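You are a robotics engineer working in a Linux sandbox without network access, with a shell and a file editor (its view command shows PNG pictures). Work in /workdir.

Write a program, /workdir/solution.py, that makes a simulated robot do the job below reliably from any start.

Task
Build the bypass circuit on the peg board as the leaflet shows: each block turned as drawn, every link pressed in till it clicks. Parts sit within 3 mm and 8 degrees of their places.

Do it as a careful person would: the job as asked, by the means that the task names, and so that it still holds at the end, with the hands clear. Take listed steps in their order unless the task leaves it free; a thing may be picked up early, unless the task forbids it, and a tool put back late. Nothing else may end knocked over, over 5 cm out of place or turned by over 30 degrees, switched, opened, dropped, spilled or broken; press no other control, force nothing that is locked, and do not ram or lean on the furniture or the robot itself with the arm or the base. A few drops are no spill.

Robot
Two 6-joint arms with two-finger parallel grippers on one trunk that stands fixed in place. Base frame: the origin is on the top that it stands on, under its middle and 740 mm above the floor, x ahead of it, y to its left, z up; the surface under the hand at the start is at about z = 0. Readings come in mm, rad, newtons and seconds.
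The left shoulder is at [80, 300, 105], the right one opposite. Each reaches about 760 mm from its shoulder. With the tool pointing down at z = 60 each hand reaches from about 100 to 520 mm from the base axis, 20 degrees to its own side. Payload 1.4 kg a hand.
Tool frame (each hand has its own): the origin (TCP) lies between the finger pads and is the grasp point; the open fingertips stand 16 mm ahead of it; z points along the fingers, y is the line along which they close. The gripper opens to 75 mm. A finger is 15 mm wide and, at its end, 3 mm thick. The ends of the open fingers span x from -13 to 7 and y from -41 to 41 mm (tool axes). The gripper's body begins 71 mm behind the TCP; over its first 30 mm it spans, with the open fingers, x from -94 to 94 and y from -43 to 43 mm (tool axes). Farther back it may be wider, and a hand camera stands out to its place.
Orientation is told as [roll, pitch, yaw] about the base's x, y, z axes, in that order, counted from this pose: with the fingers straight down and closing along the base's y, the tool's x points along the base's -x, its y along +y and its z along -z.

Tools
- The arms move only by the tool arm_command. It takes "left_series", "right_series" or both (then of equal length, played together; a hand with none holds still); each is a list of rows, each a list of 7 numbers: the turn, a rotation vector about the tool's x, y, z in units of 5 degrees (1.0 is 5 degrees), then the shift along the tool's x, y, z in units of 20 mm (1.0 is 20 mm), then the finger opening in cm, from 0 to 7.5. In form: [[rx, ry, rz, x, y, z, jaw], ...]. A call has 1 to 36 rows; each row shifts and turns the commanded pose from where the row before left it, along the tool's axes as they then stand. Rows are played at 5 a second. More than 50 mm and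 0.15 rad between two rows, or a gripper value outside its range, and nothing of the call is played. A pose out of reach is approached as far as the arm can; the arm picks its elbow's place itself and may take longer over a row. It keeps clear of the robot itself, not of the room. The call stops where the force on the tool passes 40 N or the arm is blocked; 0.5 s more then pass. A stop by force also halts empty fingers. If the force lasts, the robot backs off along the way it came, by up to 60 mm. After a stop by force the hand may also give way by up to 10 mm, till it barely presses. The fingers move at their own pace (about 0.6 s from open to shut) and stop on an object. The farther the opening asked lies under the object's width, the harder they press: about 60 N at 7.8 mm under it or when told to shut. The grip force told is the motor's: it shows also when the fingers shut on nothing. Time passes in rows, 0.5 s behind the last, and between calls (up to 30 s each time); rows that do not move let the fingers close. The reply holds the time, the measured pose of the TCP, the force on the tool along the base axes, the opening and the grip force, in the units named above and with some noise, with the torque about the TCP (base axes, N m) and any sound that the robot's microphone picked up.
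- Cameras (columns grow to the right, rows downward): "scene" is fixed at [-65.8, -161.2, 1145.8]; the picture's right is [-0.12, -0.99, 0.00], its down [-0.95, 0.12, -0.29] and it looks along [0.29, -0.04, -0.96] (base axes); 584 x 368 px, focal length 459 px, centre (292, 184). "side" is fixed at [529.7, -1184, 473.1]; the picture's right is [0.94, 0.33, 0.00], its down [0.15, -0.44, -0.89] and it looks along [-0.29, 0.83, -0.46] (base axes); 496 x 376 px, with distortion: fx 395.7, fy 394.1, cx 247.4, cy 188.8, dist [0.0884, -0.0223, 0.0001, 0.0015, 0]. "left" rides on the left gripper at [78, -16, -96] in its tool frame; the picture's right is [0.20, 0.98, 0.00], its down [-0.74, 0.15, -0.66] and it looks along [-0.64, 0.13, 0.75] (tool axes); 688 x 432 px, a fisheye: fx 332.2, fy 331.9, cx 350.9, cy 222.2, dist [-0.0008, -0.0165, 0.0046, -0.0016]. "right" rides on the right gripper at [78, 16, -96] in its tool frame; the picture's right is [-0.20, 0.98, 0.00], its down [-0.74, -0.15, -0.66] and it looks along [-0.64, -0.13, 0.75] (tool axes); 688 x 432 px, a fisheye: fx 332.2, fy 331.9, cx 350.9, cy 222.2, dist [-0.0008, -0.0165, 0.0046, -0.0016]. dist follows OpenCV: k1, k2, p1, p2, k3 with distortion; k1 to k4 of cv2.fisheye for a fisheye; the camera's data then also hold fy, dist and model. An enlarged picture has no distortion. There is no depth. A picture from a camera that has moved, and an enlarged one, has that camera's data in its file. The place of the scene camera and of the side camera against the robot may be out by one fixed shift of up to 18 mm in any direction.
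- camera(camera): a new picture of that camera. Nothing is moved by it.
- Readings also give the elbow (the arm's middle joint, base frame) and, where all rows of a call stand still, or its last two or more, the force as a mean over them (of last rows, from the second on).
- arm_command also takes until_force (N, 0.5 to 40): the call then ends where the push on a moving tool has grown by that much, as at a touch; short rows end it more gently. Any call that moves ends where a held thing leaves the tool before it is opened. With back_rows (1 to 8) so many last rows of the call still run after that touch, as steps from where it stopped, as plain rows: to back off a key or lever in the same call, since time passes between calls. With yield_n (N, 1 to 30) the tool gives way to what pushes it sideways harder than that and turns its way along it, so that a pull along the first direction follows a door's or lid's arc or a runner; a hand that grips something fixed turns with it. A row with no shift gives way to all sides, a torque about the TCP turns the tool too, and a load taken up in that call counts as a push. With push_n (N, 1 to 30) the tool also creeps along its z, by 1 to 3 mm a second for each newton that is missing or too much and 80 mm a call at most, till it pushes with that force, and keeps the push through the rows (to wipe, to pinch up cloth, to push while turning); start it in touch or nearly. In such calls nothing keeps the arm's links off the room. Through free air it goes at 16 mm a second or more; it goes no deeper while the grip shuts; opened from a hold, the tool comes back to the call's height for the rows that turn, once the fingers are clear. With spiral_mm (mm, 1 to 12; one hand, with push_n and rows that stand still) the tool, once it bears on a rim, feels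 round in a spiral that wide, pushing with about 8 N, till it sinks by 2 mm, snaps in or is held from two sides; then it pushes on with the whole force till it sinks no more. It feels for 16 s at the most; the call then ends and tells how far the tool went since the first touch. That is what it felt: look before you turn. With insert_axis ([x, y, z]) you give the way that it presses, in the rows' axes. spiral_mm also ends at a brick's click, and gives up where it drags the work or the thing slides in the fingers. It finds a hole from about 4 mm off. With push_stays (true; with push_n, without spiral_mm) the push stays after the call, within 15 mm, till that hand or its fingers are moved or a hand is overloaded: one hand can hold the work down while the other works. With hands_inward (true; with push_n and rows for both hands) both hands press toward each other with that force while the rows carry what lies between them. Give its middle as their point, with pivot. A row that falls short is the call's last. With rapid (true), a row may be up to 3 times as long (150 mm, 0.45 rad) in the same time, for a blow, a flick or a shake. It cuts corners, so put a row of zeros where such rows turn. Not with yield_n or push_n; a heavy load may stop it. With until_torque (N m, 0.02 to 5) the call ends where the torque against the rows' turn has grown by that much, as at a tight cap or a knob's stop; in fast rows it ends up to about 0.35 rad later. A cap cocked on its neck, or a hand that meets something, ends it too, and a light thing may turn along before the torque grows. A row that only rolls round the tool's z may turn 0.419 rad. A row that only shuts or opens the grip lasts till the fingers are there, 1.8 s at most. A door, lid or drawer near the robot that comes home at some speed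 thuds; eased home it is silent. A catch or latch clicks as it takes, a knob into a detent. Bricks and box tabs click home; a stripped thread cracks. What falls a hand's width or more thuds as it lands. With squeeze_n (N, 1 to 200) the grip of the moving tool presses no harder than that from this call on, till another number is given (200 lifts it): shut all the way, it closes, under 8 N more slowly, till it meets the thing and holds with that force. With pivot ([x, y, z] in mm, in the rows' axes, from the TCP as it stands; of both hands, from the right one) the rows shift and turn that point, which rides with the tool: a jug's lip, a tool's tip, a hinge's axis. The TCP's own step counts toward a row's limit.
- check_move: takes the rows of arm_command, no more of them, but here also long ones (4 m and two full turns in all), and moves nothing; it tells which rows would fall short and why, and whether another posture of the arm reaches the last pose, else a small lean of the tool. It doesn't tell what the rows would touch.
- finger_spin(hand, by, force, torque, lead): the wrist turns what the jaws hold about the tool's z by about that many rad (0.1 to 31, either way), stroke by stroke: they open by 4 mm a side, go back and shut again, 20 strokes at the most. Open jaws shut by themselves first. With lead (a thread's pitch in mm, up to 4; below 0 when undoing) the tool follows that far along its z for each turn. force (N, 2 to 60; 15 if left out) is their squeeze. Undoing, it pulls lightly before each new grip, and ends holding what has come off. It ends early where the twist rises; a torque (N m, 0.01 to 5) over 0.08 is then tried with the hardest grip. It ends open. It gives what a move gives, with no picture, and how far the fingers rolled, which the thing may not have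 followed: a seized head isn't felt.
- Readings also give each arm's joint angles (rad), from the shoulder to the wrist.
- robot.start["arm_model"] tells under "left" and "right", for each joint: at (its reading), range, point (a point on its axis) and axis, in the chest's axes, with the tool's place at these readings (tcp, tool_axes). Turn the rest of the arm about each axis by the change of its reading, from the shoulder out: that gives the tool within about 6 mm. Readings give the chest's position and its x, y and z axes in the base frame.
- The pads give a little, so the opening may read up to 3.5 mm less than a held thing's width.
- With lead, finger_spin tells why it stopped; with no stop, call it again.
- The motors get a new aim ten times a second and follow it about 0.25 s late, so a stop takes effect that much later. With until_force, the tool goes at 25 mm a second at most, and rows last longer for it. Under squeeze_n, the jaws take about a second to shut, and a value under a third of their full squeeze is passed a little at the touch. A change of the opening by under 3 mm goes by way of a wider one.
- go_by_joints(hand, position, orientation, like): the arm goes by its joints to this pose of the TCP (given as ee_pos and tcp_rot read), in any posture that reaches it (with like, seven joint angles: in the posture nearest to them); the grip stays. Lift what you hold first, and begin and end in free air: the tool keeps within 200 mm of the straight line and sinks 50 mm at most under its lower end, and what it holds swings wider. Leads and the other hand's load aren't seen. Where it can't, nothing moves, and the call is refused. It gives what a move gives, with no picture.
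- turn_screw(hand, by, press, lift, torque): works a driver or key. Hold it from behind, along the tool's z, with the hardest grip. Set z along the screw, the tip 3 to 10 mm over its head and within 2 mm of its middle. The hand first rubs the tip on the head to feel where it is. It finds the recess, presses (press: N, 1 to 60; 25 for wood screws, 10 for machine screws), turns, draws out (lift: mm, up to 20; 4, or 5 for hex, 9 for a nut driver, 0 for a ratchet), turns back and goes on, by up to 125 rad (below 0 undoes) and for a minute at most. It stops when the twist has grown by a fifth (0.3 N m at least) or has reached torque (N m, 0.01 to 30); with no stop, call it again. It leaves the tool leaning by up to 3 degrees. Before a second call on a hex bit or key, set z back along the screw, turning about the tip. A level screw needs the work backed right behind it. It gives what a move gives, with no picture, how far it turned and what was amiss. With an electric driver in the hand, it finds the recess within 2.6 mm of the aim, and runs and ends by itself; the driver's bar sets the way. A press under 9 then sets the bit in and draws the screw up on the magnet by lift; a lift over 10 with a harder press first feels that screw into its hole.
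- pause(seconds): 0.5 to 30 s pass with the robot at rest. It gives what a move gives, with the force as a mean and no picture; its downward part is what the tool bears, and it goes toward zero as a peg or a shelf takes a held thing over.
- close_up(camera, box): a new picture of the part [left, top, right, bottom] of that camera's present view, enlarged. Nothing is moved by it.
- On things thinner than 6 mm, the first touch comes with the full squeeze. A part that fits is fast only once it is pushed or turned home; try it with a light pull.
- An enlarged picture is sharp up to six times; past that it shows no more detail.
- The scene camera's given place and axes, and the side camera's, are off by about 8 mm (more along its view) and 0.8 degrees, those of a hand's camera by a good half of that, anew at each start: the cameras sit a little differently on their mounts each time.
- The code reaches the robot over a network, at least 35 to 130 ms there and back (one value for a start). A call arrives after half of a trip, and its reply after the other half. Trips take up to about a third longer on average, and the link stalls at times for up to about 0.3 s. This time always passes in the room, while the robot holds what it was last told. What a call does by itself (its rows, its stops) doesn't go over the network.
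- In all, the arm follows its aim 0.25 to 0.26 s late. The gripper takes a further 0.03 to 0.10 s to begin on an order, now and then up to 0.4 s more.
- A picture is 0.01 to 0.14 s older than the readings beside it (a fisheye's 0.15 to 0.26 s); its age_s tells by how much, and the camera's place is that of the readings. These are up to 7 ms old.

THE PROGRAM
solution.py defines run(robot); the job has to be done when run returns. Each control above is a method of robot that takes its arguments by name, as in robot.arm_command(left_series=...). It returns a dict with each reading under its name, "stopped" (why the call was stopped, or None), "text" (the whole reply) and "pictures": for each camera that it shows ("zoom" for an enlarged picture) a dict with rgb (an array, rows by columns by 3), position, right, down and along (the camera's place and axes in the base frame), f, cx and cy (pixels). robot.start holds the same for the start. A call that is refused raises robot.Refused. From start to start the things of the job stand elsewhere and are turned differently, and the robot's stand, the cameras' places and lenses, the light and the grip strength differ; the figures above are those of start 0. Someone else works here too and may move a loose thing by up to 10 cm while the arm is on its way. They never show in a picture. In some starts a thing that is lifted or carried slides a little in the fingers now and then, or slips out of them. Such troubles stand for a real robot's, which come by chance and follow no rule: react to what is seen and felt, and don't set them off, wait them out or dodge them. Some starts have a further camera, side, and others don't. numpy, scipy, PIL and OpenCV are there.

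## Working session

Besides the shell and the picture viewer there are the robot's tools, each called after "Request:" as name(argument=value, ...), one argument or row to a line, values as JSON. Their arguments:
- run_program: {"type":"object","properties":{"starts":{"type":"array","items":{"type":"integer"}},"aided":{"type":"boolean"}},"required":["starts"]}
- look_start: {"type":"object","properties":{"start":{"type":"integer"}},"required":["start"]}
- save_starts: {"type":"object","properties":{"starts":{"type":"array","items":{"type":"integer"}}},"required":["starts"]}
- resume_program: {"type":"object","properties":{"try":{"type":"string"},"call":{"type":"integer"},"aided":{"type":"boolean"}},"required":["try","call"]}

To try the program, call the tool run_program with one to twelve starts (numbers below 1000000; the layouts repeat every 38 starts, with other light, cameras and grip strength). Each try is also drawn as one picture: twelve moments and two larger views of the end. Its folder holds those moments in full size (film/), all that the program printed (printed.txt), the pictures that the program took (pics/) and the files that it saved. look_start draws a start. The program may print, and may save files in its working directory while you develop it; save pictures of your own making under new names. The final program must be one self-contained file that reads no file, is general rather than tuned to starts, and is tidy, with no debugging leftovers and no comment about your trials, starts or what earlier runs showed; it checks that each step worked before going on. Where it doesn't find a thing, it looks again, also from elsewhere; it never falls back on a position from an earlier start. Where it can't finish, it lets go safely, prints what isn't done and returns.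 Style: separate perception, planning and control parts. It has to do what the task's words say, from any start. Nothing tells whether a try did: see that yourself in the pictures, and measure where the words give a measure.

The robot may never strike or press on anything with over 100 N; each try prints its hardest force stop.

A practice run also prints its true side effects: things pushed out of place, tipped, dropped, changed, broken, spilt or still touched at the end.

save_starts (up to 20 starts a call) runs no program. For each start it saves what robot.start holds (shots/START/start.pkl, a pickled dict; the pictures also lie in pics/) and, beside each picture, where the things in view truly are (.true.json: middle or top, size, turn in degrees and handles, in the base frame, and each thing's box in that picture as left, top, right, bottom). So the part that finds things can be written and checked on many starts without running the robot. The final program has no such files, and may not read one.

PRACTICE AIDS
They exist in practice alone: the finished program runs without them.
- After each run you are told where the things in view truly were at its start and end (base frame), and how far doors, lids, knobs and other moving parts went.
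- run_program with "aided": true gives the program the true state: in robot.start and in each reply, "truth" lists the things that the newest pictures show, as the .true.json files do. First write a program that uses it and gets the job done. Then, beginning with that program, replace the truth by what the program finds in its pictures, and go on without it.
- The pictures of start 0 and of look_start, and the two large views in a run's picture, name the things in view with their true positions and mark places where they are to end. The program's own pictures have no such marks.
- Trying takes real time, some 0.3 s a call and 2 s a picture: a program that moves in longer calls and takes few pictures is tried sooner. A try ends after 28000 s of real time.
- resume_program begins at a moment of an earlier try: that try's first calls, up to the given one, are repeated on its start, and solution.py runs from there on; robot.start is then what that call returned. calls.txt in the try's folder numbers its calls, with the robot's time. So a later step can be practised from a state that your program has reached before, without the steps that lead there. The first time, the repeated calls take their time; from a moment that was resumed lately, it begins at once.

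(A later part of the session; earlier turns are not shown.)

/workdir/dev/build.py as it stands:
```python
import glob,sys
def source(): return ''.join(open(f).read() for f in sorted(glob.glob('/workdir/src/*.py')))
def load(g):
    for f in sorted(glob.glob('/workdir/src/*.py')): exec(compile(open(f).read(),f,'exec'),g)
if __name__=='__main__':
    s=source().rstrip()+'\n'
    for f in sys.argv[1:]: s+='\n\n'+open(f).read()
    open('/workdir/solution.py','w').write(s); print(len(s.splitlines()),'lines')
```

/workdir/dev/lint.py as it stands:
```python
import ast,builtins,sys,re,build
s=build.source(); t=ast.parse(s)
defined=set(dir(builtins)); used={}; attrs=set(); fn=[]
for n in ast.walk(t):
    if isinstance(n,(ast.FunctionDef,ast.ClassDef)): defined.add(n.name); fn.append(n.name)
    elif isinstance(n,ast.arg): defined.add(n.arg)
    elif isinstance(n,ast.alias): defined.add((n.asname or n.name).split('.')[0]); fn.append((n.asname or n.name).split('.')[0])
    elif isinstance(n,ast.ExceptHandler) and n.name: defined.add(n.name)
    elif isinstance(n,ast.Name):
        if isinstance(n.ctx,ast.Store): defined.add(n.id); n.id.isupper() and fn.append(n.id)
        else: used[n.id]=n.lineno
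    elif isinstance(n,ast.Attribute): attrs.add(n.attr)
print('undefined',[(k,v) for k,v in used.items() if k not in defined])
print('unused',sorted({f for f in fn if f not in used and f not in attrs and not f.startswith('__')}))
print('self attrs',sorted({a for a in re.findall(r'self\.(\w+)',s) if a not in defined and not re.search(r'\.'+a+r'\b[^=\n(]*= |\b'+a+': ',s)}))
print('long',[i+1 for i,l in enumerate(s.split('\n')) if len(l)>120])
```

```bash
cd /workdir/dev; export OMP_NUM_THREADS=1; python3 build.py trace.py farrun.py; python3 lint.py; cat farrun.py; cat trace.py
```

```text
2742 lines
undefined []
unused ['run']
self attrs []
long []
Job.open_slots=lambda job:[s for s in SLOTS if s.kind is RED_LINK] if any(a.part for a in job.arms.values()) or job.candidates() else []
Job.candidates=lambda job:[p for p in job.layout.loose if p.kind is RED_LINK and p.attempts<6 and np.hypot(*(p.centre[:2]-(60,-300)))>640]
LIMIT=900
Job.finish=lambda job:[job.park(a) for a in job.arms.values()]
cv2.setNumThreads(1)
import pickle, time, traceback, sys
np.set_printoptions(precision=1,suppress=True,linewidth=200)
OUT=open('out.txt','w'); LOG=[]; T0=time.time(); ST={'calls':0,'pics':0,'clock':0,'depth':0}
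def P(*a): print('%4d %4.0f'%(ST['calls'],ST['clock']),' '*ST['depth'],*a,file=OUT,flush=True)
def tw(T): return pose_twist(T)*[57.3,57.3,57.3,1,1,1]
def att(T): return 'up' if T[2,2]>.8 else 'down' if T[2,2]<-.8 else 'lie'
def ps(p): return f'{p.kind.name[:3]}({p.centre[0]:.0f},{p.centre[1]:.0f},{p.centre[2]:.0f} {att(p.pose)} {yaw_of(p.pose)/DEG:.0f} s{p.score:.0f})'
def hook(owner,name,before=None,after=None):
    f=owner[name] if isinstance(owner,dict) else getattr(owner,name)
    def g(*a,**k):
        if before: before(*a,**k)
        r=f(*a,**k)
        if after: after(r,*a,**k)
        return r
    owner.__setitem__(name,g) if isinstance(owner,dict) else setattr(owner,name,g)
class TimeUp(BaseException): pass
LIMIT=2700
def _call(r,rig,name,**k):
    if time.time()-T0>LIMIT and not ST.get('up'): ST['up']=1; Job.finish=lambda j:print('TIME UP',len(j.layout.filled)); raise TimeUp()
    if name=='arm_command': LOG.append(('cmd',ST['calls']+1,k,{a:b for a,b in r.items() if a not in('text','pictures')}))
    ST['calls']+=1; ST['clock']=r.get('clock',ST['clock'])
    if name in('camera','close_up'): ST['pics']+=1; ST['last']=r['pictures']
    if r.get('truth') and name=='camera': LOG.append(('truth',ST['calls'],r['truth']))
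    if any('out of reach' in x for x in r): P('  ! short',[v for x,v in r.items() if 'out of reach' in x][0][:120])
    if (r.get('heard') or r.get('stopped')) and not ST.get('pushing'): P('  !',(r.get('stopped') or '').replace('the force on the tool changed by as much as was asked','touch').split('; the commanded')[0][:150],r.get('heard',''),k.get('until_force'),[r[s+'_ft_force'] for s in SIDES if s+'_series' in k])
hook(Rig,'call',after=_call)
def _pic(r,arm):
    ST['pic']=r; r.n=ST['calls']; cv2.imwrite(f'p{r.n}.png',r.rgb[...,::-1]); d={k:v for k,v in ST['last'][arm.name].items() if k!='rgb'}
    LOG.append(('pic',r.n,d,arm.side,arm.camera,arm.tool,arm.opening,arm.joints,arm.rig.arms[-arm.side].joints))
hook(Arm,'picture',after=_pic)
def _scene(r,rig): r.n=ST['calls']; cv2.imwrite(f'p{r.n}.png',r.rgb[...,::-1]); LOG.append(('scene',r.n,r.focal,r.centre,r.told))
hook(Rig,'scene_picture',after=_scene)
def snap(L): return dict(state=L.calibration.state.copy(),cov=L.calibration.covariance.copy(),rack=L.rack,leaflet=L.leaflet,clutter=[b.solid.corners for b in L.clutter],loose=[(q.kind.name,q.pose,q.doubt,q.score) for q in L.loose],filled=[SLOTS.index(s) for s in L.filled],cell_doubts=L.cell_doubts.copy())
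def _fb(f,L,view,robot,doubt): P(' board p%d'%view[0].n,'%.2f'%f.support,f.count,tw(inverse(L.board)@f.pose),'doubt',doubt*[57,57,57,1,1,1]); LOG.append(('board',view[0].n,view[1],f.pose,snap(L)))
hook(Layout,'fit_board',after=_fb)
def _sp0(L,view,robot,low,high,doubt): LOG.append(('before',view[0].n,view[1],low,high,snap(L),doubt)); ST['t']=time.time()
def _sp(r,L,view,robot,low,high,doubt): P(' parts p%d %.0fs'%(view[0].n,time.time()-ST['t']),*map(ps,r)); LOG.append(('parts',view[0].n,view[1],[(q.kind.name,q.pose) for q in r]))
hook(Layout,'see_parts',_sp0,_sp)
def _zoom(r,arm,body,picture):
    r=r[1][0]; r.n=ST['calls']; cv2.imwrite(f'p{r.n}.jpg',r.rgb[...,::-1],[1,96]); d={k:v for k,v in ST['last']['zoom'].items() if k!='rgb'}
    LOG.append(('pic',r.n,d,arm.side,arm.camera,arm.tool,arm.opening,arm.joints,arm.rig.arms[-arm.side].joints))
hook(Arm,'two_views',after=_zoom)
hook(globals(),'fit_offered',after=lambda r,wide,close,f,k,place:(P(' offered p%d'%wide[0].n,wide[1][:3,:3].T@(apply(r,k.centre)-apply(place,k.centre))),LOG.append(('offered',wide[0].n,wide[1],k.name,r,place))))
def _fl(r,view,close,tool,opening,kind,held,m): P(' load p%d'%view[0].n,opening,'m' if m else 'new','NONE' if r is None else tw(r@inverse(held))); LOG.append(('load',view[0].n,view[1],kind.name,tool@(held if r is None else r),tool@held,m))
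hook(globals(),'fit_load',after=_fl)
hook(globals(),'fit_fingers',after=lambda f,view,tool,o:P(' fingers %.2f'%f.support,tw(inverse(tool)@f.pose)))
hook(globals(),'locate',after=lambda f,*a:P(' locate %.2f'%f.support,tw(f.pose)))
hook(globals(),'find_path',after=lambda r,po,room,a,b,w:r is None and (P(' NOPATH',w,a,b),LOG.append(('nopath',0,po.side,a,b,po.opening))))
hook(Layout,'sits',after=lambda r,L,view,robot,board,slot:(r or P(' sits',r,slot),LOG.append(('sits',view[0].n,view[1],slot.kind.name,board@slot.pose,r))))
def _ch(p,job,parts): P('plan %.0fs'%(time.time()-ST['t']),len(parts),p and ('LR'[p.side<0],ps(p.part),'axis',p.grasp.axis,'g%.1f c%.1f care%d'%(p.grasp.cost,p.cost,CARES.index(p.care))))
hook(Job,'choose',lambda *a:ST.update(t=time.time()),lambda p,job,parts,*a:_ch(p,job,parts))
hook(globals(),'held_attitude',after=lambda r,c,t,o,k,held:r is held or P(' ROLLED',tw(inverse(held)@r)))
hook(Arm,'grip',before=lambda arm,part,grasp:P(' grip off',tw(inverse(part.pose@grasp.entry)@arm.tool)))
def _tr(job,arm):
    T=job.rig.reply.get('truth'); c=apply(arm.load[0].pose,[0,0,9]) if arm.part else None
    o=[t for t in T or () if t['name']=='outlet block']
    if not o or c is None or arm.part.kind is not WHITE_LINK: return ''
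    s=np.array(o[0]['centre'][:2])+[0,30]+[ST['slot'].x,ST['slot'].y]
    t=min([t for t in T if t['name']=='short link'],key=lambda t:np.linalg.norm(t['centre'][:2]-s),default=None)
    return t and np.r_[t['centre'][:2]-s,t['centre'][2]-32,t['yaw']%180-90,t['tilt']]
def _p0(job,arm,T,*a): ST.update(pushing=1,steps=[]); P(' push from',arm.tool[:3,3]-T[:3,3],tw(inverse(T)@arm.tool)[:3],_tr(job,arm))
def _p1(r,job,arm,T,*a): ST.update(pushing=0); P(' pushed',r is None or 'False h%.1f'%r,arm.tool[:3,3]-T[:3,3],' '.join(ST['steps']),_tr(job,arm))
hook(Job,'press',_p0,_p1)
hook(Arm,'load_error',after=lambda r,arm,T:ST.get('pushing') and ST['steps'].append('%.1f/%.1f/%.0fN'%(*r,arm.rig.reply[arm.name+'_ft_force'][2])))
hook(Job,'seat',lambda job,arm,slot,*a:ST.update(slot=slot))
hook(Job,'seat',lambda job,arm,slot,*a:P('SEAT',slot,'real %.0f'%(time.time()-T0)))
hook(Job,'set_down',lambda job,arm,T:P('SETDOWN',T[:3,3],att(T)))
hook(Job,'hand_over',lambda job,arm,d:P('HANDOVER',d.target[:3,3]))
hook(Job,'lose',lambda job,p:P('LOSE',ps(p)))
hook(Job,'inspect',lambda job,p,k=None:P('INSPECT',p))
hook(Job,'survey',lambda job:P('SURVEY'))
hook(Job,'check_all',lambda job:P('CHECKALL'))
hook(Job,'let_go',lambda job,arm:P('LETGO'))
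hook(Layout,'forget',lambda L,p:P(' forget',ps(p)))
hook(Job,'look_further',lambda job,c,a:P('FURTHER',len(c)))
hook(Job,'steady',lambda job:P('RECOVER',sys.exc_info()[1],[(a.opening,a.tool[:3,3]) for a in job.arms.values()]))
hook(Job,'set_up',after=lambda r,job:P('SETUP',job.calibration.state[:3],[job.calibration.offsets(s)/DEG for s in (1,-1)],'real %.0f'%(time.time()-T0)))
_run=run
def run(robot):
    try: _run(robot)
    except TimeUp: P('TIME UP')
    except BaseException: P(traceback.format_exc()); raise
    finally: P('END real %.0f'%(time.time()-T0)); pickle.dump(LOG,open('log.pkl','wb'))
```

```bash
cd /workdir/src; cat 45_grasps.py 50_planner.py
```

```text
# ======================================================================
# Planning: grasps and handovers
# ======================================================================

LEANS = (0, -14, 14, -28, 26, -38, -46)      # degrees; below zero, the camera is the hand's low side
SLIDES = (0, -8, 8, -15, 15, -21, 21)        # from the part's middle toward an end


@dataclass(eq=False)
class Grasp:
    pose: np.ndarray          # of the tool, in the part's frame
    axis: int                 # the part's axis along which the fingers close
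    width: float
    cost: float = 0.0
    down: np.ndarray = None   # the way to the table, square to the closing axis
    entry: np.ndarray = None  # the tool's pose before the fingers close, which may turn the part
    span: float = None        # the width that the part shows to the fingers then
    roll: float = 0.0         # degrees by which the fingers meet it askew, one higher than the other
    is_measured: bool = False

    def __post_init__(self):
        if self.entry is None:
            self.entry, self.span = self.pose, self.width


def grasps(kind, part_pose, leans=LEANS, overlaps=(1.0, 0.6)):
    """The ways to pinch a part from above, the best first."""
    down = -part_pose[2, :3]
    found = []
    for axis, sign in itertools.product(range(3), (1, -1)):
        if abs(down[axis]) > np.sin(28 * DEG):
            continue
        closing = sign * np.eye(3)[axis]
        ahead = unit(down - down[axis] * np.eye(3)[axis])
        across = np.cross(closing, ahead)
        half_depth, half_length = 0.5 / np.max(np.abs([ahead, across]) / kind.widths, 1)
        is_narrow = half_length < 10 or (kind.is_link and axis == 2)      # an end, or the room between the pins
        slides = (0, -3, 3) if is_narrow else [slide for slide in SLIDES if abs(slide) <= max(8, half_length - 7.9)]
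        for lean, overlap, slide in itertools.product(leans, overlaps, slides):
            axes = np.stack([across, closing, ahead], 1) @ rot_y(lean * DEG)
            lowest = max(ahead @ axes @ [x, 0, FINGERTIP] for x in (-7, 6))
            pad = across @ axes @ PADS
            depth = overlap * min(2 * half_depth - 2.8, 13.0) - half_depth
            position = kind.centre + (depth - lowest) * ahead + (slide - pad) * across
            found.append(Grasp(pose(axes, position), axis, kind.widths[axis],
                               (lean / 20) ** 2 + 5 * (1 - overlap) + 1.5 * math.ceil(abs(slide) / 10), ahead))
    return sorted(found, key=lambda grasp: grasp.cost)


def varied(grasp, yaw=0.0, roll=0.0, one_gap=0.0, other_gap=0.0):
    """A variant of a grasp that meets the part at an angle, in degrees, or with more room beside each finger.

    The fingers turn the part square and centre it as they close.
    """
    closing, pads = grasp.pose[:3, 1], apply(grasp.pose, PADS)
    rotation = turn(grasp.down * yaw * DEG) @ turn(np.cross(closing, grasp.down) * roll * DEG)
    entry = pose(rotation, pads - rotation @ pads) @ grasp.pose @ shift(0, (one_gap - other_gap) / 2, 0)
    span = grasp.width + 30 * math.sin(abs(yaw) * DEG) + 12 * math.sin(abs(roll) * DEG) + one_gap + other_gap
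    return replace(grasp, entry=entry, span=span, roll=roll, cost=grasp.cost + (abs(yaw) + abs(roll)) / 10)


def skew_limits(kind, grasp):
    """The yaw and the roll up to which closing fingers turn a part square."""
    return (0, 0) if kind.is_link and grasp.axis == 0 else (30, 20 * kind.is_link)


def skewed(kind, grasp):
    yaw, roll = skew_limits(kind, grasp)
    return [varied(grasp, *angles) for angles in itertools.product({0, -yaw, -yaw / 2, yaw / 2, yaw}, {0, -roll, roll})]


def stretched(kind, part_pose, gap):
    """Grasps on a link at the very edge of the reach, with the hand leaning as far as it can.

    A link is easily knocked over, so the fingertips go as low as the table lets them.
    """
    heights = apply(part_pose, kind.bounds.corners)[:, 2]
    plain = [grasp for grasp in grasps(kind, part_pose, (-38, -42, -46, -50), (1.0,)) if grasp.axis != 0]
    for grasp, yaw, roll in itertools.product(plain, range(-50, 51, 10), range(-35, 36, 7)):
        variant = varied(grasp, yaw, roll, -abs(roll) / 20, -abs(roll) / 20)
        tips = [[(6, side * (variant.span / 2 + gap + y), FINGERTIP) for y in (0, 3)] for side in (-1, 1)]
        low, high = np.sort(apply(part_pose @ variant.entry, tips)[..., 2].min(1))
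        for sink in low - heights.min() - np.array([0.0, 2.0]):
            lower, overlap = shift(*sink * grasp.down), heights.max() - high + sink + gap * math.sin(abs(roll) * DEG)
            if overlap > 1.5:
                yield replace(variant, pose=lower @ grasp.pose, entry=lower @ variant.entry,
                              cost=variant.cost + 2 * max(0.0, 8 - overlap))


def eased(kind, grasp, crowding):
    """The variant of a grasp that is the least crowded, by a search along one change at a time."""
    yaw, roll = skew_limits(kind, grasp)
    low, high = np.array([-yaw, -roll, -2.5, -2.5]), np.array([yaw, roll, 8, 8])
    best, least = np.zeros(4), crowding(grasp)
    for share, index, sign in itertools.product((0.25, 0.25, 0.12, 0.12, 0.06), (2, 3, 0, 1), (1, -1)):
        changes = np.clip(best + sign * share * (high - low) * np.eye(4)[index], low, high)
        if np.any(changes != best) and (value := crowding(varied(grasp, *changes))) < least:
            best, least = changes, value
    return varied(grasp, *best)


MEETING_TURNS = Rotation.random(1500, random_state=0).as_matrix()
MEETING_GAP, MEETING_RUN = 9.0, 45.0


def hands_fit(giver, given, taker, taken):
    """The room that two hands leave each other on one part, in the handover and on their ways out."""
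    least = 10.0
    for give, take, back, forth in ((0, 1, 0, 0), (0, 1, 0, 12), (1, 0, 0, 0), (1, 0, 12, 0)):
        a = hand_bodies(giver, given.pose @ shift(0, 0, -back), given.width + 2 * MEETING_GAP * give)
        b = hand_bodies(taker, taken.pose @ shift(0, 0, -forth), taken.width + 2 * MEETING_GAP * take)
        least = min(Room(a).clearance(b, least), Room(b).clearance(a, least))
    return least


def find_meeting(giver, given, taker, taken, room):
    """A pose in the air at which one arm can take a part from the other, or None."""
    options = []
    for position, rotation in itertools.product(((260, 0, 140), (330, 0, 140), (280, 0, 200)), MEETING_TURNS):
        place = pose(rotation, position)
        tools = place @ given.pose, place @ taken.pose
        if max(tool[2, 2] for tool in tools) > 0.2 or (tools[0][1, 2] - tools[1][1, 2]) * giver.side > 0:
            continue
        joints = [posture.joints_for(tool @ shift(0, 0, -back), 0.12)
                  for posture, tool in zip((giver, taker), tools) for back in (0, MEETING_RUN)]
        if all(angles is not None for angles in joints):
            options.append((position[2] / 100 + np.abs(np.array(joints)[:, 3:]).max(), place, joints))
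    for _, place, joints in sorted(options, key=lambda option: option[0])[:40]:
        giving, taking = arm_bodies(giver.side, joints[0], 75), arm_bodies(taker.side, joints[2], 75)
        apart = min(Room(a).clearance(b[:6], 25) for a, b in ((giving, taking), (taking, giving)))
        if apart >= 25 and all(posture.clearance(room, angles, 15) >= 15
                               for posture, angles in zip((giver, giver, taker, taker), joints)):
            return place
    return None


# ======================================================================
# Planning: which part goes where, by which hand
# ======================================================================

HOVER = 35.0
FAR = 645.0               # from an arm's foot; beyond it, few square grasps are in reach
SPOT = Solid([(46 * np.cos(a), 46 * np.sin(a), z) for a in np.arange(12) * np.pi / 6 for z in (1, 20)], spacing=12.0)


def parked(side):
    return np.array([2.3 * side, 0.1, 1.6, 1.44, 0.0, 0.0])


def looking_width(grasp):
    """An opening at which the camera sees the whole part between the fingers."""
    return min(75.0, grasp.span + 44)


@dataclass(frozen=True)
class Care:
    """How much room a grasp has to leave."""
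    gap: float                # between the open finger and the part
    clearance: float          # to everything else
    leeway: float             # before the robot itself bars the move
    eases: bool = False
    skews: bool = False
    spares_loose_parts: bool = True


CARES = [Care(6.0, 1.5, 12.0), Care(4.0, 1.0, 6.0, True), Care(4.0, -0.5, 0.0, True, True),
         Care(4.0, -4.0, -8.0, True, True, False)]


@dataclass
class Delivery:
    """Where a held part goes: into a slot, onto the table, or to the other hand."""
    target: np.ndarray
    cost: float
    slot: Slot = None
    taken: Grasp = None


@dataclass
class Plan:
    part: Part
    side: int
    grasp: Grasp
    care: Care
    hover: np.ndarray         # joint angles above the grasp
    cost: float


def resting(kind, part_pose):
    """The part laid squarely on the table at the origin, the same side up."""
    up = part_pose[2, :3]
    axis = np.argmax(np.abs(up))
    rotation = turn_onto(np.sign(up[axis]) * np.eye(3)[axis], np.array([0.0, 0.0, 1.0]))
    if up[axis] < 0 and axis == 2:
        rotation = rot_x(np.pi)
    centred = pose(rotation, -rotation @ kind.centre)
    return lifted(centred, -apply(centred, kind.bounds.corners)[:, 2].min())


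def hanging(kind, grasp):
    """The part as a hand that points straight down holds it, with it or the fingertips on the table."""
    part_pose = pose(DOWN) @ inverse(grasp.pose)
    return lifted(part_pose, max(FINGERTIP, -apply(part_pose, kind.bounds.corners)[:, 2].min()))


class Planner:
    """Plans the next move of one part toward the open slots of its kind."""

    def __init__(self, layout, part, slots, joints, care):
        self.layout, self.part, self.kind, self.joints, self.care = layout, part, part.kind, joints, care
        self.others = [other.body for other in layout.loose if other is not part]
        self.slots = [slot for slot in slots if slot.kind is part.kind and self.is_free(layout.board @ slot.pose, -2.0)]
        self.postures = {side: Posture(side, layout.calibration.offsets(side)) for side in joints}
        self.rooms = {side: Room(layout.fixed_bodies() + self.others * care.spares_loose_parts
                                 + arm_bodies(-side, parked(-side), 75), floor=-3.0) for side in joints}
        self.surroundings = Room(layout.fixed_bodies() + self.others)
        self.itself = Room([Body(part.kind.shape.covers[0], part.pose)])
        self.upright_grasps = [grasp for grasp in grasps(part.kind, np.eye(4)) if grasp.cost < 2.0]
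        self.into_slot = functools.cache(self._into_slot)

    def is_free(self, part_pose, clearance, bodies=()):
        bodies = [*bodies, *self.others]
        return not bodies or Room(bodies).clearance([Body(self.kind.bounds, part_pose)], clearance) >= clearance

    def access(self, side, part_pose, grasp, picking=False):
        """The cost and the hover posture of picking along the fingers or of placing from above, or None."""
        posture, tool = self.postures[side], part_pose @ (grasp.entry if picking else grasp.pose)
        hover = backed(tool, HOVER) if picking else lifted(tool, HOVER)
        if (low := posture.joints_for(tool)) is None or (high := posture.joints_for(hover)) is None:
            return None
        leeway = min(20.0, trunk_leeway(side, tool), trunk_leeway(side, hover))
        if leeway < self.care.leeway:
            return None
        opening = (grasp.span if picking else grasp.width) + 2 * self.care.gap
        gap = replace(posture, opening=opening).clearance(self.rooms[side], low, 5.0)
        if gap < self.care.clearance or replace(posture, opening=looking_width(grasp)).clearance(
                self.rooms[side], high, 5.0) < self.care.clearance + 2:
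            return None
        tightness = 0.6 * (5.0 - gap) + 4 * picking * max(0.0, 1.5 - gap) + 0.15 * (20.0 - leeway)
        stretch = 1.5 * max(0.0, 0.9 - high[2]) + 15 * max(0.0, 0.7 - low[2])
        return tightness + stretch + 0.3 * abs(low[5]), high

    def _into_slot(self, side, grasp):
        """The best way to seat the part as it is held, or None."""
        if self.kind.is_link and (abs(grasp.pose[1, 1]) < np.cos(8 * DEG) or grasp.pose[2, 2] > -np.cos(34 * DEG)):
            return None
        options = []
        for slot, yaw in itertools.product(self.slots, np.arange(0, 6, self.kind.period)):
            target = self.layout.board @ slot.pose @ pose(rot_z(yaw))
            if access := self.access(side, target, grasp):
                options.append(Delivery(target, access[0], slot))
        return min(options, key=lambda option: option.cost, default=None)

    def spots(self, near):
        """Free places on the table, those first that are near a point and the board."""
        places = self.layout.open_table()
        order = np.argsort(np.linalg.norm(places - near[:2], axis=1)
                           + 1.5 * np.linalg.norm(places - self.layout.board[:2, 3], axis=1))
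        return (place for place in places[order] if self.surroundings.clearance([Body(SPOT, shift(*place, 0))]) >= 1.0)

    def onto_table(self, side, grasp, rest, onward):
        """A free place where the part can be set down in this rest, or None.

        With `onward`, a hand must be able to seat it from there.
        """
        if (rest @ grasp.pose)[2, 2] > -0.5:
            return None
        seating = [(other, next_grasp) for next_grasp in self.upright_grasps * onward for other in self.postures
                   if self.into_slot(other, next_grasp)]
        if onward and not seating:
            return None
        middle = np.array([330.0, 200.0 * side])
        for place in self.spots(self.part.centre if onward else middle):
            options = []
            for yaw in np.arange(12) * np.pi / 6:
                target = flat_pose(*place, yaw) @ rest
                if self.postures[side].joints_for(lifted(target @ grasp.pose, HOVER + 20), 0.15) is None:
                    continue
                costs = [next_grasp.cost for other, next_grasp in seating if self.postures[other].joints_for(
                    lifted(target @ next_grasp.pose, HOVER + 20), 0.25) is not None]
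                if costs or not onward:
                    options.append((min(costs, default=0.0), yaw, target))
            for _, _, target in sorted(options, key=lambda option: option[:2]):
                next_picks = (self.access(other, target, next_grasp, True) for other, next_grasp in seating)
                if self.access(side, target, grasp) and (not onward or any(next_picks)):
                    return Delivery(target, 8.0)
        return None

    def to_other_hand(self, side, grasp):
        """A handover after which the other hand can stand the part upright, or None."""
        takes = [taken for taken in self.upright_grasps if taken.axis != grasp.axis
                 and (not self.kind.is_link or 0 in (taken.axis, grasp.axis))]
        room = Room(self.layout.fixed_bodies(), floor=25.0)
        for taken in sorted(takes, key=lambda taken: taken.cost + 3 * (self.into_slot(-side, taken) is None)):
            if hands_fit(side, grasp, -side, taken) > 1.5:
                meeting = find_meeting(self.postures[side], grasp, self.postures[-side], taken, room)
                if meeting is not None:
                    return Delivery(meeting, 8.0, taken=taken)
        return None

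    def ways(self):
        """The kinds of delivery as functions of side and grasp, the best first."""
        rest, upright = resting(self.kind, self.part.pose), resting(self.kind, np.eye(4))
        relay = functools.partial(self.onto_table, rest=upright, onward=True)
        aside = [functools.partial(self.onto_table, rest=attitude, onward=False) for attitude in (upright, rest)]
        if self.part.pose[2, 2] > 0.8:
            return [self.into_slot, relay, aside[0]]
        return [self.into_slot, relay, aside[0], self.to_other_hand, aside[1]]

    def delivery(self, side, grasp, may_hand_over):
        """What to do with the part as it is now held, or None."""
        ways = [way for way in self.ways() if may_hand_over or way != self.to_other_hand]
        ways.append(functools.partial(self.onto_table, rest=hanging(self.kind, grasp), onward=False))
        return next(filter(None, (way(side, grasp) for way in ways)), None)

    def crowding(self, grasp):
        """A measure of how near the open fingers come to the part and to what is round it."""
        hand = hand_bodies(1, self.part.pose @ grasp.entry, grasp.span + 2 * self.care.gap)
        gaps = [room.clearance(finger, 5.0) for room in (self.surroundings, self.itself)
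                for finger in (hand[:2], hand[3:5])]
        return sum(math.exp(-gap / 1.5) for gap in gaps) + 0.01 * grasp.cost

    def options(self, sides):
        """The grasps to consider."""
        plain = grasps(self.kind, self.part.pose)
        is_far = all(math.dist(self.part.centre[:2], arm_base(side)[:2]) > FAR for side in sides)
        if is_far and self.care.skews and self.kind.is_link:
            return plain + list(stretched(self.kind, self.part.pose, self.care.gap))
        options = [variant for grasp in plain for variant in (skewed(self.kind, grasp) if self.care.skews else [grasp])]
        if self.care.eases:
            reachable = [grasp for grasp in plain if any(
                self.postures[side].joints_for(self.part.pose @ grasp.pose) is not None for side in sides)]
            options += [eased(self.kind, grasp, self.crowding) for grasp in sorted(reachable, key=self.crowding)[:30]]
        return options

    def picks(self, sides, plain_only):
        """Plans to pick the part up, the best first.  A grasp that failed twice is left out."""
        picks = []
        for grasp, side in itertools.product(self.options(sides), sides):
            gaps = [pose_gap(miss, self.part.pose @ grasp.entry) for miss in self.part.misses]
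            misses = sum(distance < 12 and angle < 10 * DEG for distance, angle in gaps)
            if misses >= 2 or (plain_only and picks and grasp.cost > 2.0):
                continue
            if access := self.access(side, self.part.pose, grasp, True):
                travel = np.abs(access[1] - self.joints[side]).max()
                cost = grasp.cost + access[0] + 0.8 * min(travel, 1.5) + 3 * misses
                picks.append(Plan(self.part, side, grasp, self.care, access[1], cost))
        return sorted(picks, key=lambda pick: pick.cost)

    def plan(self, sides, direct_only):
        """The grasp by one of these hands that leads to the best delivery, or None."""
        picks = self.picks(sides, direct_only)
        direct = [replace(pick, cost=pick.cost + delivery.cost) for pick in picks[:40]
                  if (delivery := self.into_slot(pick.side, pick.grasp))]
        best = min(direct, key=lambda pick: pick.cost, default=None)
        if direct_only or (best and best.cost < picks[0].cost + 8):
            return best
        for way in self.ways()[1:]:
            for pick in picks[:40 if way == self.to_other_hand else 6]:
                if way(pick.side, pick.grasp):
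                    return replace(pick, cost=pick.cost + 8)
        return best
```

```bash
cd /workdir/src; cat 60_control.py 68_handler.py
```

```text
# ======================================================================
# Control: the arms and their cameras
# ======================================================================

TOUCH = 10.0
ROW_UNITS = np.array([5 * DEG] * 3 + [20] * 3)


class Trouble(Exception):
    """A step didn't work out."""


class Arm:
    """One arm: where it truly is, what it holds, and the calls that move it."""

    def __init__(self, rig, name):
        self.rig, self.name, self.side = rig, name, SIDES[name]
        self.jaw = self.opening = 75.0
        self.push = 0.0           # the upward force on the tool
        self.part = self.grasp = None
        self.deliveries = 0       # how often it has set out with the held part
        self.play = np.zeros(6)
        self.motor_joints = None

    def read(self, reply):
        told = pose(Rotation.from_euler("xyz", reply[self.name + "_tcp_rot"]).as_matrix() @ DOWN,
                    reply[self.name + "_ee_pos"])
        joints = solve_joints(self.side, told)
        if joints is None:
            angles = np.array(reply[self.name + "_joint angles"])[[0, 1, 3, 4, 5, 6]] - [0, 0, 0, 0, np.pi / 2, 0]
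            joints = angles * [-self.side, 1, 1, 1, self.side, self.side]
        if self.motor_joints is not None:
            self.play = np.clip(self.play - (joints - self.motor_joints), -BACKLASH, BACKLASH)
        self.motor_joints = joints
        self.opening, self.push = reply[self.name + "_grip_width"], reply[self.name + "_ft_force"][2]

    @property
    def link_joints(self):
        return self.motor_joints + self.play

    @property
    def tool(self):
        return self.rig.calibration.tool(self.side, self.link_joints)

    @property
    def joints(self):
        """The joint angles of a faultless arm with its tool where this one's is."""
        joints = solve_joints(self.side, self.tool)
        return self.link_joints + self.rig.calibration.offsets(self.side) if joints is None else joints

    @property
    def camera(self):
        return self.rig.calibration.camera(self.side, self.link_joints)

    @property
    def posture(self):
        load = self.part and Body(self.part.kind.bounds, inverse(self.grasp.pose))
        return Posture(self.side, self.rig.calibration.offsets(self.side), np.clip(self.jaw, self.opening, 75), load)

    @property
    def load(self):
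        """The held part as a list of bodies."""
        return [Body(self.part.kind.bounds, self.tool @ inverse(self.grasp.pose), 1.5)] if self.part else []

    @property
    def bodies(self):
        return arm_bodies(self.side, self.joints, self.opening) + self.load

    def load_error(self, target):
        """How far the held part is above where a pose of the tool would put it, and how far aside its worse end is."""
        ends = apply(inverse(self.grasp.pose), [(side * self.part.kind.size[0] / 2, 0, 0) for side in (-1, 1)])
        errors = apply(self.tool, ends) - apply(target, ends)
        return errors[:, 2].mean(), np.abs(errors[:, :2]).max()

    def holds(self, width):
        return -3.0 < self.opening - width < 2.5

    def check_hold(self):
        if self.part and not self.holds(self.grasp.width):
            raise Trouble(f"the {self.part.kind.name} slipped in the {self.name} hand")

    def _play(self, twists, **options):
        """Play rows; tells whether they were stopped."""
        rows = [[*map(float, twist / ROW_UNITS), min(self.jaw, 75.0) / 10] for twist in twists]
        return bool(self.rig.call("arm_command", **{self.name + "_series": rows}, **options)["stopped"])

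    def follow(self, path, force=None):
        """Go through joint angles, one row for each.  With a force, a touch ends it; tells whether one did."""
        for first in range(0, len(path), 24):
            poses = [self.rig.calibration.reading(self.side, self.joints)]
            for joints in path[first:first + 24]:
                poses += poses_between(poses[-1], self.rig.calibration.reading(self.side, joints), 48.0, 0.145)
            twists = [pose_twist(inverse(a) @ b) for a, b in zip(poses, poses[1:] + poses[-1:])]
            stopped = any(self._play(twists[row:row + 36], **({"until_force": force} if force else {}))
                          for row in range(0, len(twists), 36))
            self.check_hold()
            if stopped and not force:
                reason = self.rig.reply["stopped"]
                self.rig.bumps += "force" in reason or "blocked" in reason
                raise Trouble(f"the {self.name} arm was stopped: {reason}")
            if stopped:
                return True
        return False

    def line(self, target, step=15.0, force=None):
        path = line_path(self.posture, self.tool, target, step)
        if path is None:
            raise Trouble(f"the {self.name} hand can't reach its aim")
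        return self.follow(path, force)

    def advance(self, target, way, distance, step=4.0):
        """Go to a distance short of a pose along a direction, but not back; tells whether it met something.

        Going back would take the joints through their slack and spoil the aim.
        """
        left = (target[:3, 3] - self.tool[:3, 3]) @ way
        return self.line(shift(*(-min(distance, left - 0.2) * way)) @ target, step, force=TOUCH)

    def approach(self, target, way, distances):
        """Near a pose along a direction in stages, each of which makes up for the last one's error."""
        touched = any(self.advance(target, way, distance) for distance in distances)
        if touched and (target[:3, 3] - self.tool[:3, 3]) @ way > 4:
            raise Trouble(f"the {self.name} hand met something on its way")

    def set_jaw(self, opening):
        self.jaw = float(opening)
        self._play(np.zeros((2, 6)))

    def grip(self, part, grasp):
        """Shut the fingers on a part.

        They square it between them, unless it jams across its corners, and leave its other errors as they are.
        """
        error = pose_twist(inverse(part.pose @ grasp.entry) @ self.tool) * [0, 1, 0, 1, 0, 1]
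        self.set_jaw(0)
        if grasp.roll and 1.2 < self.opening + PAD_GIVE - grasp.width < 5.5:
            grasp = Grasp(varied(grasp, roll=grasp.roll).entry, grasp.axis, self.opening + PAD_GIVE)
        if not self.holds(grasp.width):
            raise Trouble(f"the {self.name} hand didn't get the {part.kind.name}")
        self.part, self.deliveries = part, 0
        self.grasp = Grasp(grasp.pose @ twist_pose(error), grasp.axis, grasp.width)

    def release(self, gap):
        self.part = self.grasp = None
        self.set_jaw(self.opening + 2 * gap)

    def picture(self):
        self.rig.call("pause", seconds=0.5)
        return Picture(self.rig.call("camera", camera=self.name)["pictures"][self.name])

    def two_views(self, body, picture):
        """This hand's present view, and an enlargement of the stretch of it that shows a body."""
        pixels = picture.project(apply(inverse(self.camera) @ body.pose, body.solid.corners))
        half = np.clip(0.5 * np.ptp(pixels, axis=0).max() + 15, 60, 200)
        middle = np.clip((pixels.min(0) + pixels.max(0)) / 2, half, [picture.width - half, picture.height - half])
        corners = np.concatenate([middle - half, middle + half]).tolist()
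        close = Picture(self.rig.call("close_up", camera=self.name, box=corners)["pictures"]["zoom"])
        return (picture, self.camera), (close, self.camera)


class Rig:
    """The robot as a whole."""

    def __init__(self, robot):
        self.robot = robot
        self.calibration = Calibration()
        self.arms = {side: Arm(self, name) for name, side in SIDES.items()}
        self.clicks = 0           # links heard going home, less those heard coming out
        self.bumps = 0            # stops on ways that were thought to be free
        self.read(robot.start)

    def read(self, reply):
        self.reply = reply
        heard = str(reply.get("heard"))
        self.clicks += ("snap" in heard or "click" in heard) - ("pop" in heard)
        for arm in self.arms.values():
            arm.read(reply)

    def call(self, name, **arguments):
        try:
            reply = getattr(self.robot, name)(**arguments)
        except self.robot.Refused as refusal:
            raise Trouble(f"a call was refused: {refusal}") from None
        if "left_ee_pos" in reply:
            self.read(reply)
        return reply

    def scene_picture(self):
        """The scene camera's view at about a pixel to the millimetre."""
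        whole = self.call("camera", camera="scene")["pictures"]["scene"]
        scale = min(4, math.ceil(whole["position"][2] / whole["f"] / 1.1))
        size = np.array(whole["rgb"].shape[1::-1]) / scale
        boxes = [[*(size * cell).tolist(), *(size * cell + size).tolist()] for cell in np.ndindex(scale, scale)]
        tiles = [self.call("close_up", camera="scene", box=corners)["pictures"]["zoom"] for corners in boxes]
        return stitched(whole, tiles, scale)


# ======================================================================
# Control: picking, passing on and seating
# ======================================================================

WRIST_GIVE = 0.2          # mm for each newton, which the readings don't show
ENTERED = 4.5             # a part that is less high above its place is on its peg or in its holes


class Handler(Scout):
    """The moves of the hands on the parts."""

    def pick(self, arm, plan):
        """Take a part from the hover posture above it."""
        part, target = plan.part, plan.part.pose @ plan.grasp.entry
        arm.jaw = plan.grasp.span + 2 * plan.care.gap
        arm.approach(target, target[:3, 2], (24, 12, 5, 1.5, 0))
        arm.grip(part, plan.grasp)
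        self.layout.loose.remove(part)
        arm.line(backed(target, HOVER), 8.0)

    def set_down(self, arm, place):
        part = arm.part
        self.see_load(arm, arm.picture())
        target = place @ arm.grasp.pose
        for height in (20, 10, 4, -1.0):
            if arm.advance(target, DOWNWARD, height, 2.0):
                break
        part.pose, part.doubt, part.misses = place, TOUCHED_DOUBT, []
        self.layout.loose.append(part)
        arm.release(8.0)
        arm.line(lifted(target, HOVER), 8.0)

    def let_go(self, arm):
        """Lower the held part onto whatever is under it, and leave it there."""
        with contextlib.suppress(Trouble):
            if arm.tool[2, 2] > -0.85:
                self.travel(arm, raised(arm.joints, 130, 0.4, 1.0))
            height = apply(arm.load[0].pose, arm.part.kind.bounds.corners)[:, 2].min()
            arm.line(lifted(arm.tool, -height), 4.0, force=TOUCH)
        self.lose(replace(arm.part, pose=arm.load[0].pose))
        arm.release(8.0)
        arm.line(backed(arm.tool, HOVER), 8.0)

    def hand_over(self, giver, delivery):
        """Pass the held part to the other hand, in which it is upright when that points down."""
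        taker, part, taken = self.arms[-giver.side], giver.part, delivery.taken
        self.travel(giver, giver.posture.joints_for(delivery.target @ giver.grasp.pose, -0.1))
        self.see_load(giver, giver.picture())
        place = giver.load[0].pose
        taker.jaw = taken.width + 2 * MEETING_GAP
        self.travel(taker, taker.posture.joints_for(backed(place @ taken.pose, MEETING_RUN), -0.1), 32.0)
        fingers = [body for arm in (giver, taker) for body in gripper_blockers(arm.tool, arm.opening, 0.5)]
        offered = fit_offered(*taker.two_views(giver.load[0], taker.picture()), fingers, part.kind, place)
        target = offered @ taken.pose @ shift(0, 0, 3.5 * (giver.deliveries > 1))
        taker.approach(target, target[:3, 2], (25, 12, 5, 1.5, 0))
        taker.grip(replace(part, pose=offered), taken)
        taker.part.pose = shift(*place[:2, 3], 0)
        giver.release(MEETING_GAP)
        giver.line(backed(giver.tool, MEETING_RUN), 8.0)

    def sight(self, arm, in_board, amendment):
        """Come down over the slot; gives the tool's pose that seats the held part."""
        target = planned = self.layout.board @ in_board @ arm.grasp.pose @ amendment
        for _ in range(3):
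            arm.approach(target, DOWNWARD, (26, 19))
            picture = arm.picture()
            self.see_load(arm, picture)
            board = self.see_board(arm, picture)
            former = target
            target = (self.layout.board if board is None else board) @ in_board @ arm.grasp.pose @ amendment
            if pose_gap(planned, target)[1] > 10 * DEG:
                raise Trouble(f"the {arm.part.kind.name} swung in the {arm.name} hand")
            distance, angle = pose_gap(former, target)
            if distance < 4 and angle < 4 * DEG:
                break
            arm.line(lifted(target, 32), 6.0)
        return target

    @staticmethod
    def line_up(arm, target):
        """Creep down till the held part is just above its peg or its holes, and again if it isn't true to them."""
        for run_up in ((), (23.0, 19.0), (23.0, 19.0)):
            if run_up:
                arm.line(lifted(target, 29), 6.0)
            for aim in (*run_up, 16.0, 13.5, 11.8, 10.5, 9.5):
                touched = arm.advance(target, DOWNWARD, aim)
                height, miss = arm.load_error(target)
                if touched or height < (12.5 if miss < 0.7 else 9.5):
                    break
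            if miss < (1.2 if arm.part.kind.is_link else 1.7):
                return

    def press(self, arm, target):
        """Press the held part down step by step, but not once it slides aside or stands firm.

        Gives None when it is home, which a link tells by a click, or else the height at which it got stuck.
        """
        clicks, is_link = self.rig.clicks, arm.part.kind.is_link
        arm.line(lifted(target, 3.0), 1.4, force=TOUCH)
        for steps in itertools.count():
            reading, miss = arm.load_error(target)
            height = reading + WRIST_GIVE * max(0.0, arm.push)
            if self.rig.clicks > clicks or (not is_link and reading < 1.0):
                return None
            has_entered = height < ENTERED
            most_miss, most_push, most_steps = (3.0, 26.0, 7) if has_entered else (1.8 if is_link else 3.0, 14.5, 4)
            if miss > most_miss or arm.push > most_push or steps >= most_steps:
                return None if has_entered and not is_link else height
            arm.line(lifted(arm.tool, -3.0) if has_entered else lifted(target, reading - 3.0), 1.6, force=28.0)

    def seat(self, arm, slot, in_board):
        """Put the held part into its slot, a link at last also a little to either end; tells whether it went in."""
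        amendment = np.eye(4)
        for lengthwise in np.array([0.0, 0.0, 2.0, -2.0]) * slot.kind.is_link:
            target = self.sight(arm, in_board @ shift(lengthwise, 0, 0), amendment)
            self.line_up(arm, target)
            height = self.press(arm, target)
            if height is None:
                self.layout.filled.append(slot)
                arm.release(6.5)
            elif slot.kind.is_link:
                amendment = amendment @ depth_amendment(arm.tool, arm.camera, height - PIN_LENGTH)
            arm.line(lifted(target, HOVER), 7.0)
            if height is None or height < ENTERED:
                return height is None
        return False

    def steady(self):
        """After a trouble, see what the hands hold and back them off; gives the parts that fell, where they were."""
        fallen = []
        for arm in sorted(self.arms.values(), key=lambda arm: arm.part is not None):
            arm.set_jaw(arm.jaw)
            if arm.part and arm.opening < 2:
                fallen.append(replace(arm.part, pose=arm.load[0].pose))
                arm.part = None
            if arm.part:
                arm.grasp = replace(arm.grasp, width=arm.opening)
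            elif arm.jaw == 0:
                arm.release(6.0)
            if arm.posture.clearance(self.room(arm), arm.joints, 5.0) < 5:
                with contextlib.suppress(Trouble):
                    arm.line(backed(arm.tool, 28), 7.0)
        return fallen
```

Request:
run_program(
  starts=[33,71,109,147],
  aided=true,
)

```text
start 33: the program ran to its end; ended at 321 s after 134 calls; force stops 0; side effects: none; picture: runs/038_start33/film.png
truly, at the start (base frame, mm): inlet block middle [341.0, -41.0, 9.0], turned -145.0 degrees; outlet block middle [47.0, 93.0, 9.0], turned -14.0 degrees; tee block middle [208.0, -91.0, 9.0], turned 121.0 degrees; tee block middle [173.0, -186.0, 9.0], turned 71.0 degrees; coil block middle [273.0, -22.0, 9.0], turned -133.0 degrees; sensor block middle [310.0, 171.0, 9.0], turned 133.0 degrees; elbow block middle [0.0, -152.0, 9.0], turned 167.0 degrees; elbow block middle [95.0, 18.0, 9.0], turned -66.0 degrees; elbow block middle [210.0, 32.0, 9.0], turned 116.0 degrees; elbow block middle [259.0, 114.0, 9.0], turned 178.0 degrees; short link middle [328.0, -296.0, 9.0], turned -172.0 degrees; short link middle [365.0, -424.0, 9.0], turned 39.0 degrees; short link middle [457.0, -482.0, 9.0], turned 21.0 degrees; short link middle [600.0, -237.0, 11.0], turned 140.0 degrees; short link middle [412.0, -383.0, 9.0], turned 117.0 degrees; short link middle [343.0, -369.0, 9.0], turned -169.0 degrees
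truly, at the end (base frame, mm): inlet block middle [341.0, -41.0, 9.0], turned -145.0 degrees; outlet block middle [47.0, 93.0, 9.0], turned -14.0 degrees; tee block middle [208.0, -91.0, 9.0], turned 121.0 degrees; tee block middle [173.0, -186.0, 9.0], turned 71.0 degrees; coil block middle [273.0, -22.0, 9.0], turned -133.0 degrees; sensor block middle [310.0, 171.0, 9.0], turned 133.0 degrees; elbow block middle [0.0, -152.0, 9.0], turned 167.0 degrees; elbow block middle [95.0, 18.0, 9.0], turned -66.0 degrees; elbow block middle [210.0, 32.0, 9.0], turned 116.0 degrees; elbow block middle [259.0, 114.0, 9.0], turned 178.0 degrees; short link middle [328.0, -296.0, 9.0], turned -172.0 degrees; short link middle [301.0, -440.0, 6.0], turned 38.0 degrees; short link middle [457.0, -482.0, 9.0], turned 21.0 degrees; short link middle [600.0, -237.0, 11.0], turned 140.0 degrees; short link middle [412.0, -383.0, 9.0], turned 117.0 degrees; short link middle [343.0, -369.0, 9.0], turned -169.0 degrees
Trouble: the right hand didn't get the long link.
Trouble: the long link isn't where it was.
Trouble: there is no way to take the long link.

start 71: the program ran to its end; ended at 330 s after 135 calls; force stops 0; side effects: none; picture: runs/038_start71/film.png
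truly, at the start (base frame, mm): inlet block middle [341.0, -41.0, 9.0], turned -145.0 degrees; outlet block middle [47.0, 93.0, 9.0], turned -14.0 degrees; tee block middle [208.0, -91.0, 9.0], turned 121.0 degrees; tee block middle [173.0, -186.0, 9.0], turned 71.0 degrees; coil block middle [273.0, -22.0, 9.0], turned -133.0 degrees; sensor block middle [310.0, 171.0, 9.0], turned 133.0 degrees; elbow block middle [0.0, -152.0, 9.0], turned 167.0 degrees; elbow block middle [95.0, 18.0, 9.0], turned -66.0 degrees; elbow block middle [210.0, 32.0, 9.0], turned 116.0 degrees; elbow block middle [259.0, 114.0, 9.0], turned 178.0 degrees; short link middle [328.0, -296.0, 9.0], turned -172.0 degrees; short link middle [365.0, -424.0, 9.0], turned 39.0 degrees; short link middle [457.0, -482.0, 9.0], turned 21.0 degrees; short link middle [600.0, -237.0, 11.0], turned 140.0 degrees; short link middle [412.0, -383.0, 9.0], turned 117.0 degrees; short link middle [343.0, -369.0, 9.0], turned -169.0 degrees
truly, at the end (base frame, mm): inlet block middle [341.0, -41.0, 9.0], turned -145.0 degrees; outlet block middle [47.0, 93.0, 9.0], turned -14.0 degrees; tee block middle [208.0, -91.0, 9.0], turned 121.0 degrees; tee block middle [173.0, -186.0, 9.0], turned 71.0 degrees; coil block middle [273.0, -22.0, 9.0], turned -133.0 degrees; sensor block middle [310.0, 171.0, 9.0], turned 133.0 degrees; elbow block middle [0.0, -152.0, 9.0], turned 167.0 degrees; elbow block middle [95.0, 18.0, 9.0], turned -66.0 degrees; elbow block middle [210.0, 32.0, 9.0], turned 116.0 degrees; elbow block middle [259.0, 114.0, 9.0], turned 178.0 degrees; short link middle [328.0, -296.0, 9.0], turned -172.0 degrees; short link middle [365.0, -424.0, 9.0], turned 39.0 degrees; short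 link middle [457.0, -482.0, 9.0], turned 21.0 degrees; short link middle [600.0, -237.0, 11.0], turned 140.0 degrees; short link middle [412.0, -383.0, 9.0], turned 117.0 degrees; short link middle [343.0, -369.0, 9.0], turned -169.0 degrees
Trouble: the right hand didn't get the long link.
Trouble: the long link isn't where it was.
Trouble: there is no way to take the long link.

start 109: the program ran to its end; ended at 316 s after 130 calls; force stops 0; side effects: none; picture: runs/038_start109/film.png
truly, at the start (base frame, mm): inlet block middle [341.0, -41.0, 9.0], turned -145.0 degrees; outlet block middle [47.0, 93.0, 9.0], turned -14.0 degrees; tee block middle [208.0, -91.0, 9.0], turned 121.0 degrees; tee block middle [173.0, -186.0, 9.0], turned 71.0 degrees; coil block middle [273.0, -22.0, 9.0], turned -133.0 degrees; sensor block middle [310.0, 171.0, 9.0], turned 133.0 degrees; elbow block middle [0.0, -152.0, 9.0], turned 167.0 degrees; elbow block middle [95.0, 18.0, 9.0], turned -66.0 degrees; elbow block middle [210.0, 32.0, 9.0], turned 116.0 degrees; elbow block middle [259.0, 114.0, 9.0], turned 178.0 degrees; short link middle [328.0, -296.0, 9.0], turned -172.0 degrees; short link middle [365.0, -424.0, 9.0], turned 39.0 degrees; short link middle [457.0, -482.0, 9.0], turned 21.0 degrees; short link middle [600.0, -237.0, 11.0], turned 140.0 degrees; short link middle [412.0, -383.0, 9.0], turned 117.0 degrees; short link middle [343.0, -369.0, 9.0], turned -169.0 degrees
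truly, at the end (base frame, mm): inlet block middle [341.0, -41.0, 9.0], turned -145.0 degrees; outlet block middle [47.0, 93.0, 9.0], turned -14.0 degrees; tee block middle [208.0, -91.0, 9.0], turned 121.0 degrees; tee block middle [173.0, -186.0, 9.0], turned 71.0 degrees; coil block middle [273.0, -22.0, 9.0], turned -133.0 degrees; sensor block middle [310.0, 171.0, 9.0], turned 133.0 degrees; elbow block middle [0.0, -152.0, 9.0], turned 167.0 degrees; elbow block middle [95.0, 18.0, 9.0], turned -66.0 degrees; elbow block middle [210.0, 32.0, 9.0], turned 116.0 degrees; elbow block middle [259.0, 114.0, 9.0], turned 178.0 degrees; short link middle [328.0, -296.0, 9.0], turned -172.0 degrees; short link middle [365.0, -424.0, 9.0], turned 39.0 degrees; short link middle [457.0, -482.0, 9.0], turned 21.0 degrees; short link middle [600.0, -237.0, 11.0], turned 140.0 degrees; short link middle [412.0, -383.0, 9.0], turned 117.0 degrees; short link middle [343.0, -369.0, 9.0], turned -169.0 degrees
Trouble: the right hand didn't get the long link.
Trouble: the long link isn't where it was.

start 147: the program ran to its end; ended at 317 s after 132 calls; force stops 0; side effects: none; picture: runs/038_start147/film.png
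truly, at the start (base frame, mm): inlet block middle [341.0, -41.0, 9.0], turned -145.0 degrees; outlet block middle [47.0, 93.0, 9.0], turned -14.0 degrees; tee block middle [208.0, -91.0, 9.0], turned 121.0 degrees; tee block middle [173.0, -186.0, 9.0], turned 71.0 degrees; coil block middle [273.0, -22.0, 9.0], turned -133.0 degrees; sensor block middle [310.0, 171.0, 9.0], turned 133.0 degrees; elbow block middle [0.0, -152.0, 9.0], turned 167.0 degrees; elbow block middle [95.0, 18.0, 9.0], turned -66.0 degrees; elbow block middle [210.0, 32.0, 9.0], turned 116.0 degrees; elbow block middle [259.0, 114.0, 9.0], turned 178.0 degrees; short link middle [328.0, -296.0, 9.0], turned -172.0 degrees; short link middle [365.0, -424.0, 9.0], turned 39.0 degrees; short link middle [457.0, -482.0, 9.0], turned 21.0 degrees; short link middle [600.0, -237.0, 11.0], turned 140.0 degrees; short link middle [412.0, -383.0, 9.0], turned 117.0 degrees; short link middle [343.0, -369.0, 9.0], turned -169.0 degrees
truly, at the end (base frame, mm): inlet block middle [341.0, -41.0, 9.0], turned -145.0 degrees; outlet block middle [47.0, 93.0, 9.0], turned -14.0 degrees; tee block middle [208.0, -91.0, 9.0], turned 121.0 degrees; tee block middle [173.0, -186.0, 9.0], turned 71.0 degrees; coil block middle [273.0, -22.0, 9.0], turned -133.0 degrees; sensor block middle [310.0, 171.0, 9.0], turned 133.0 degrees; elbow block middle [0.0, -152.0, 9.0], turned 167.0 degrees; elbow block middle [95.0, 18.0, 9.0], turned -66.0 degrees; elbow block middle [210.0, 32.0, 9.0], turned 116.0 degrees; elbow block middle [259.0, 114.0, 9.0], turned 178.0 degrees; short link middle [328.0, -296.0, 9.0], turned -172.0 degrees; short link middle [365.0, -424.0, 9.0], turned 39.0 degrees; short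 link middle [457.0, -482.0, 9.0], turned 21.0 degrees; short link middle [600.0, -237.0, 11.0], turned 140.0 degrees; short link middle [412.0, -383.0, 9.0], turned 117.0 degrees; short link middle [343.0, -369.0, 9.0], turned -169.0 degrees
Trouble: the right hand didn't get the long link.
Trouble: the long link isn't where it was.
Trouble: there is no way to take the long link.
```

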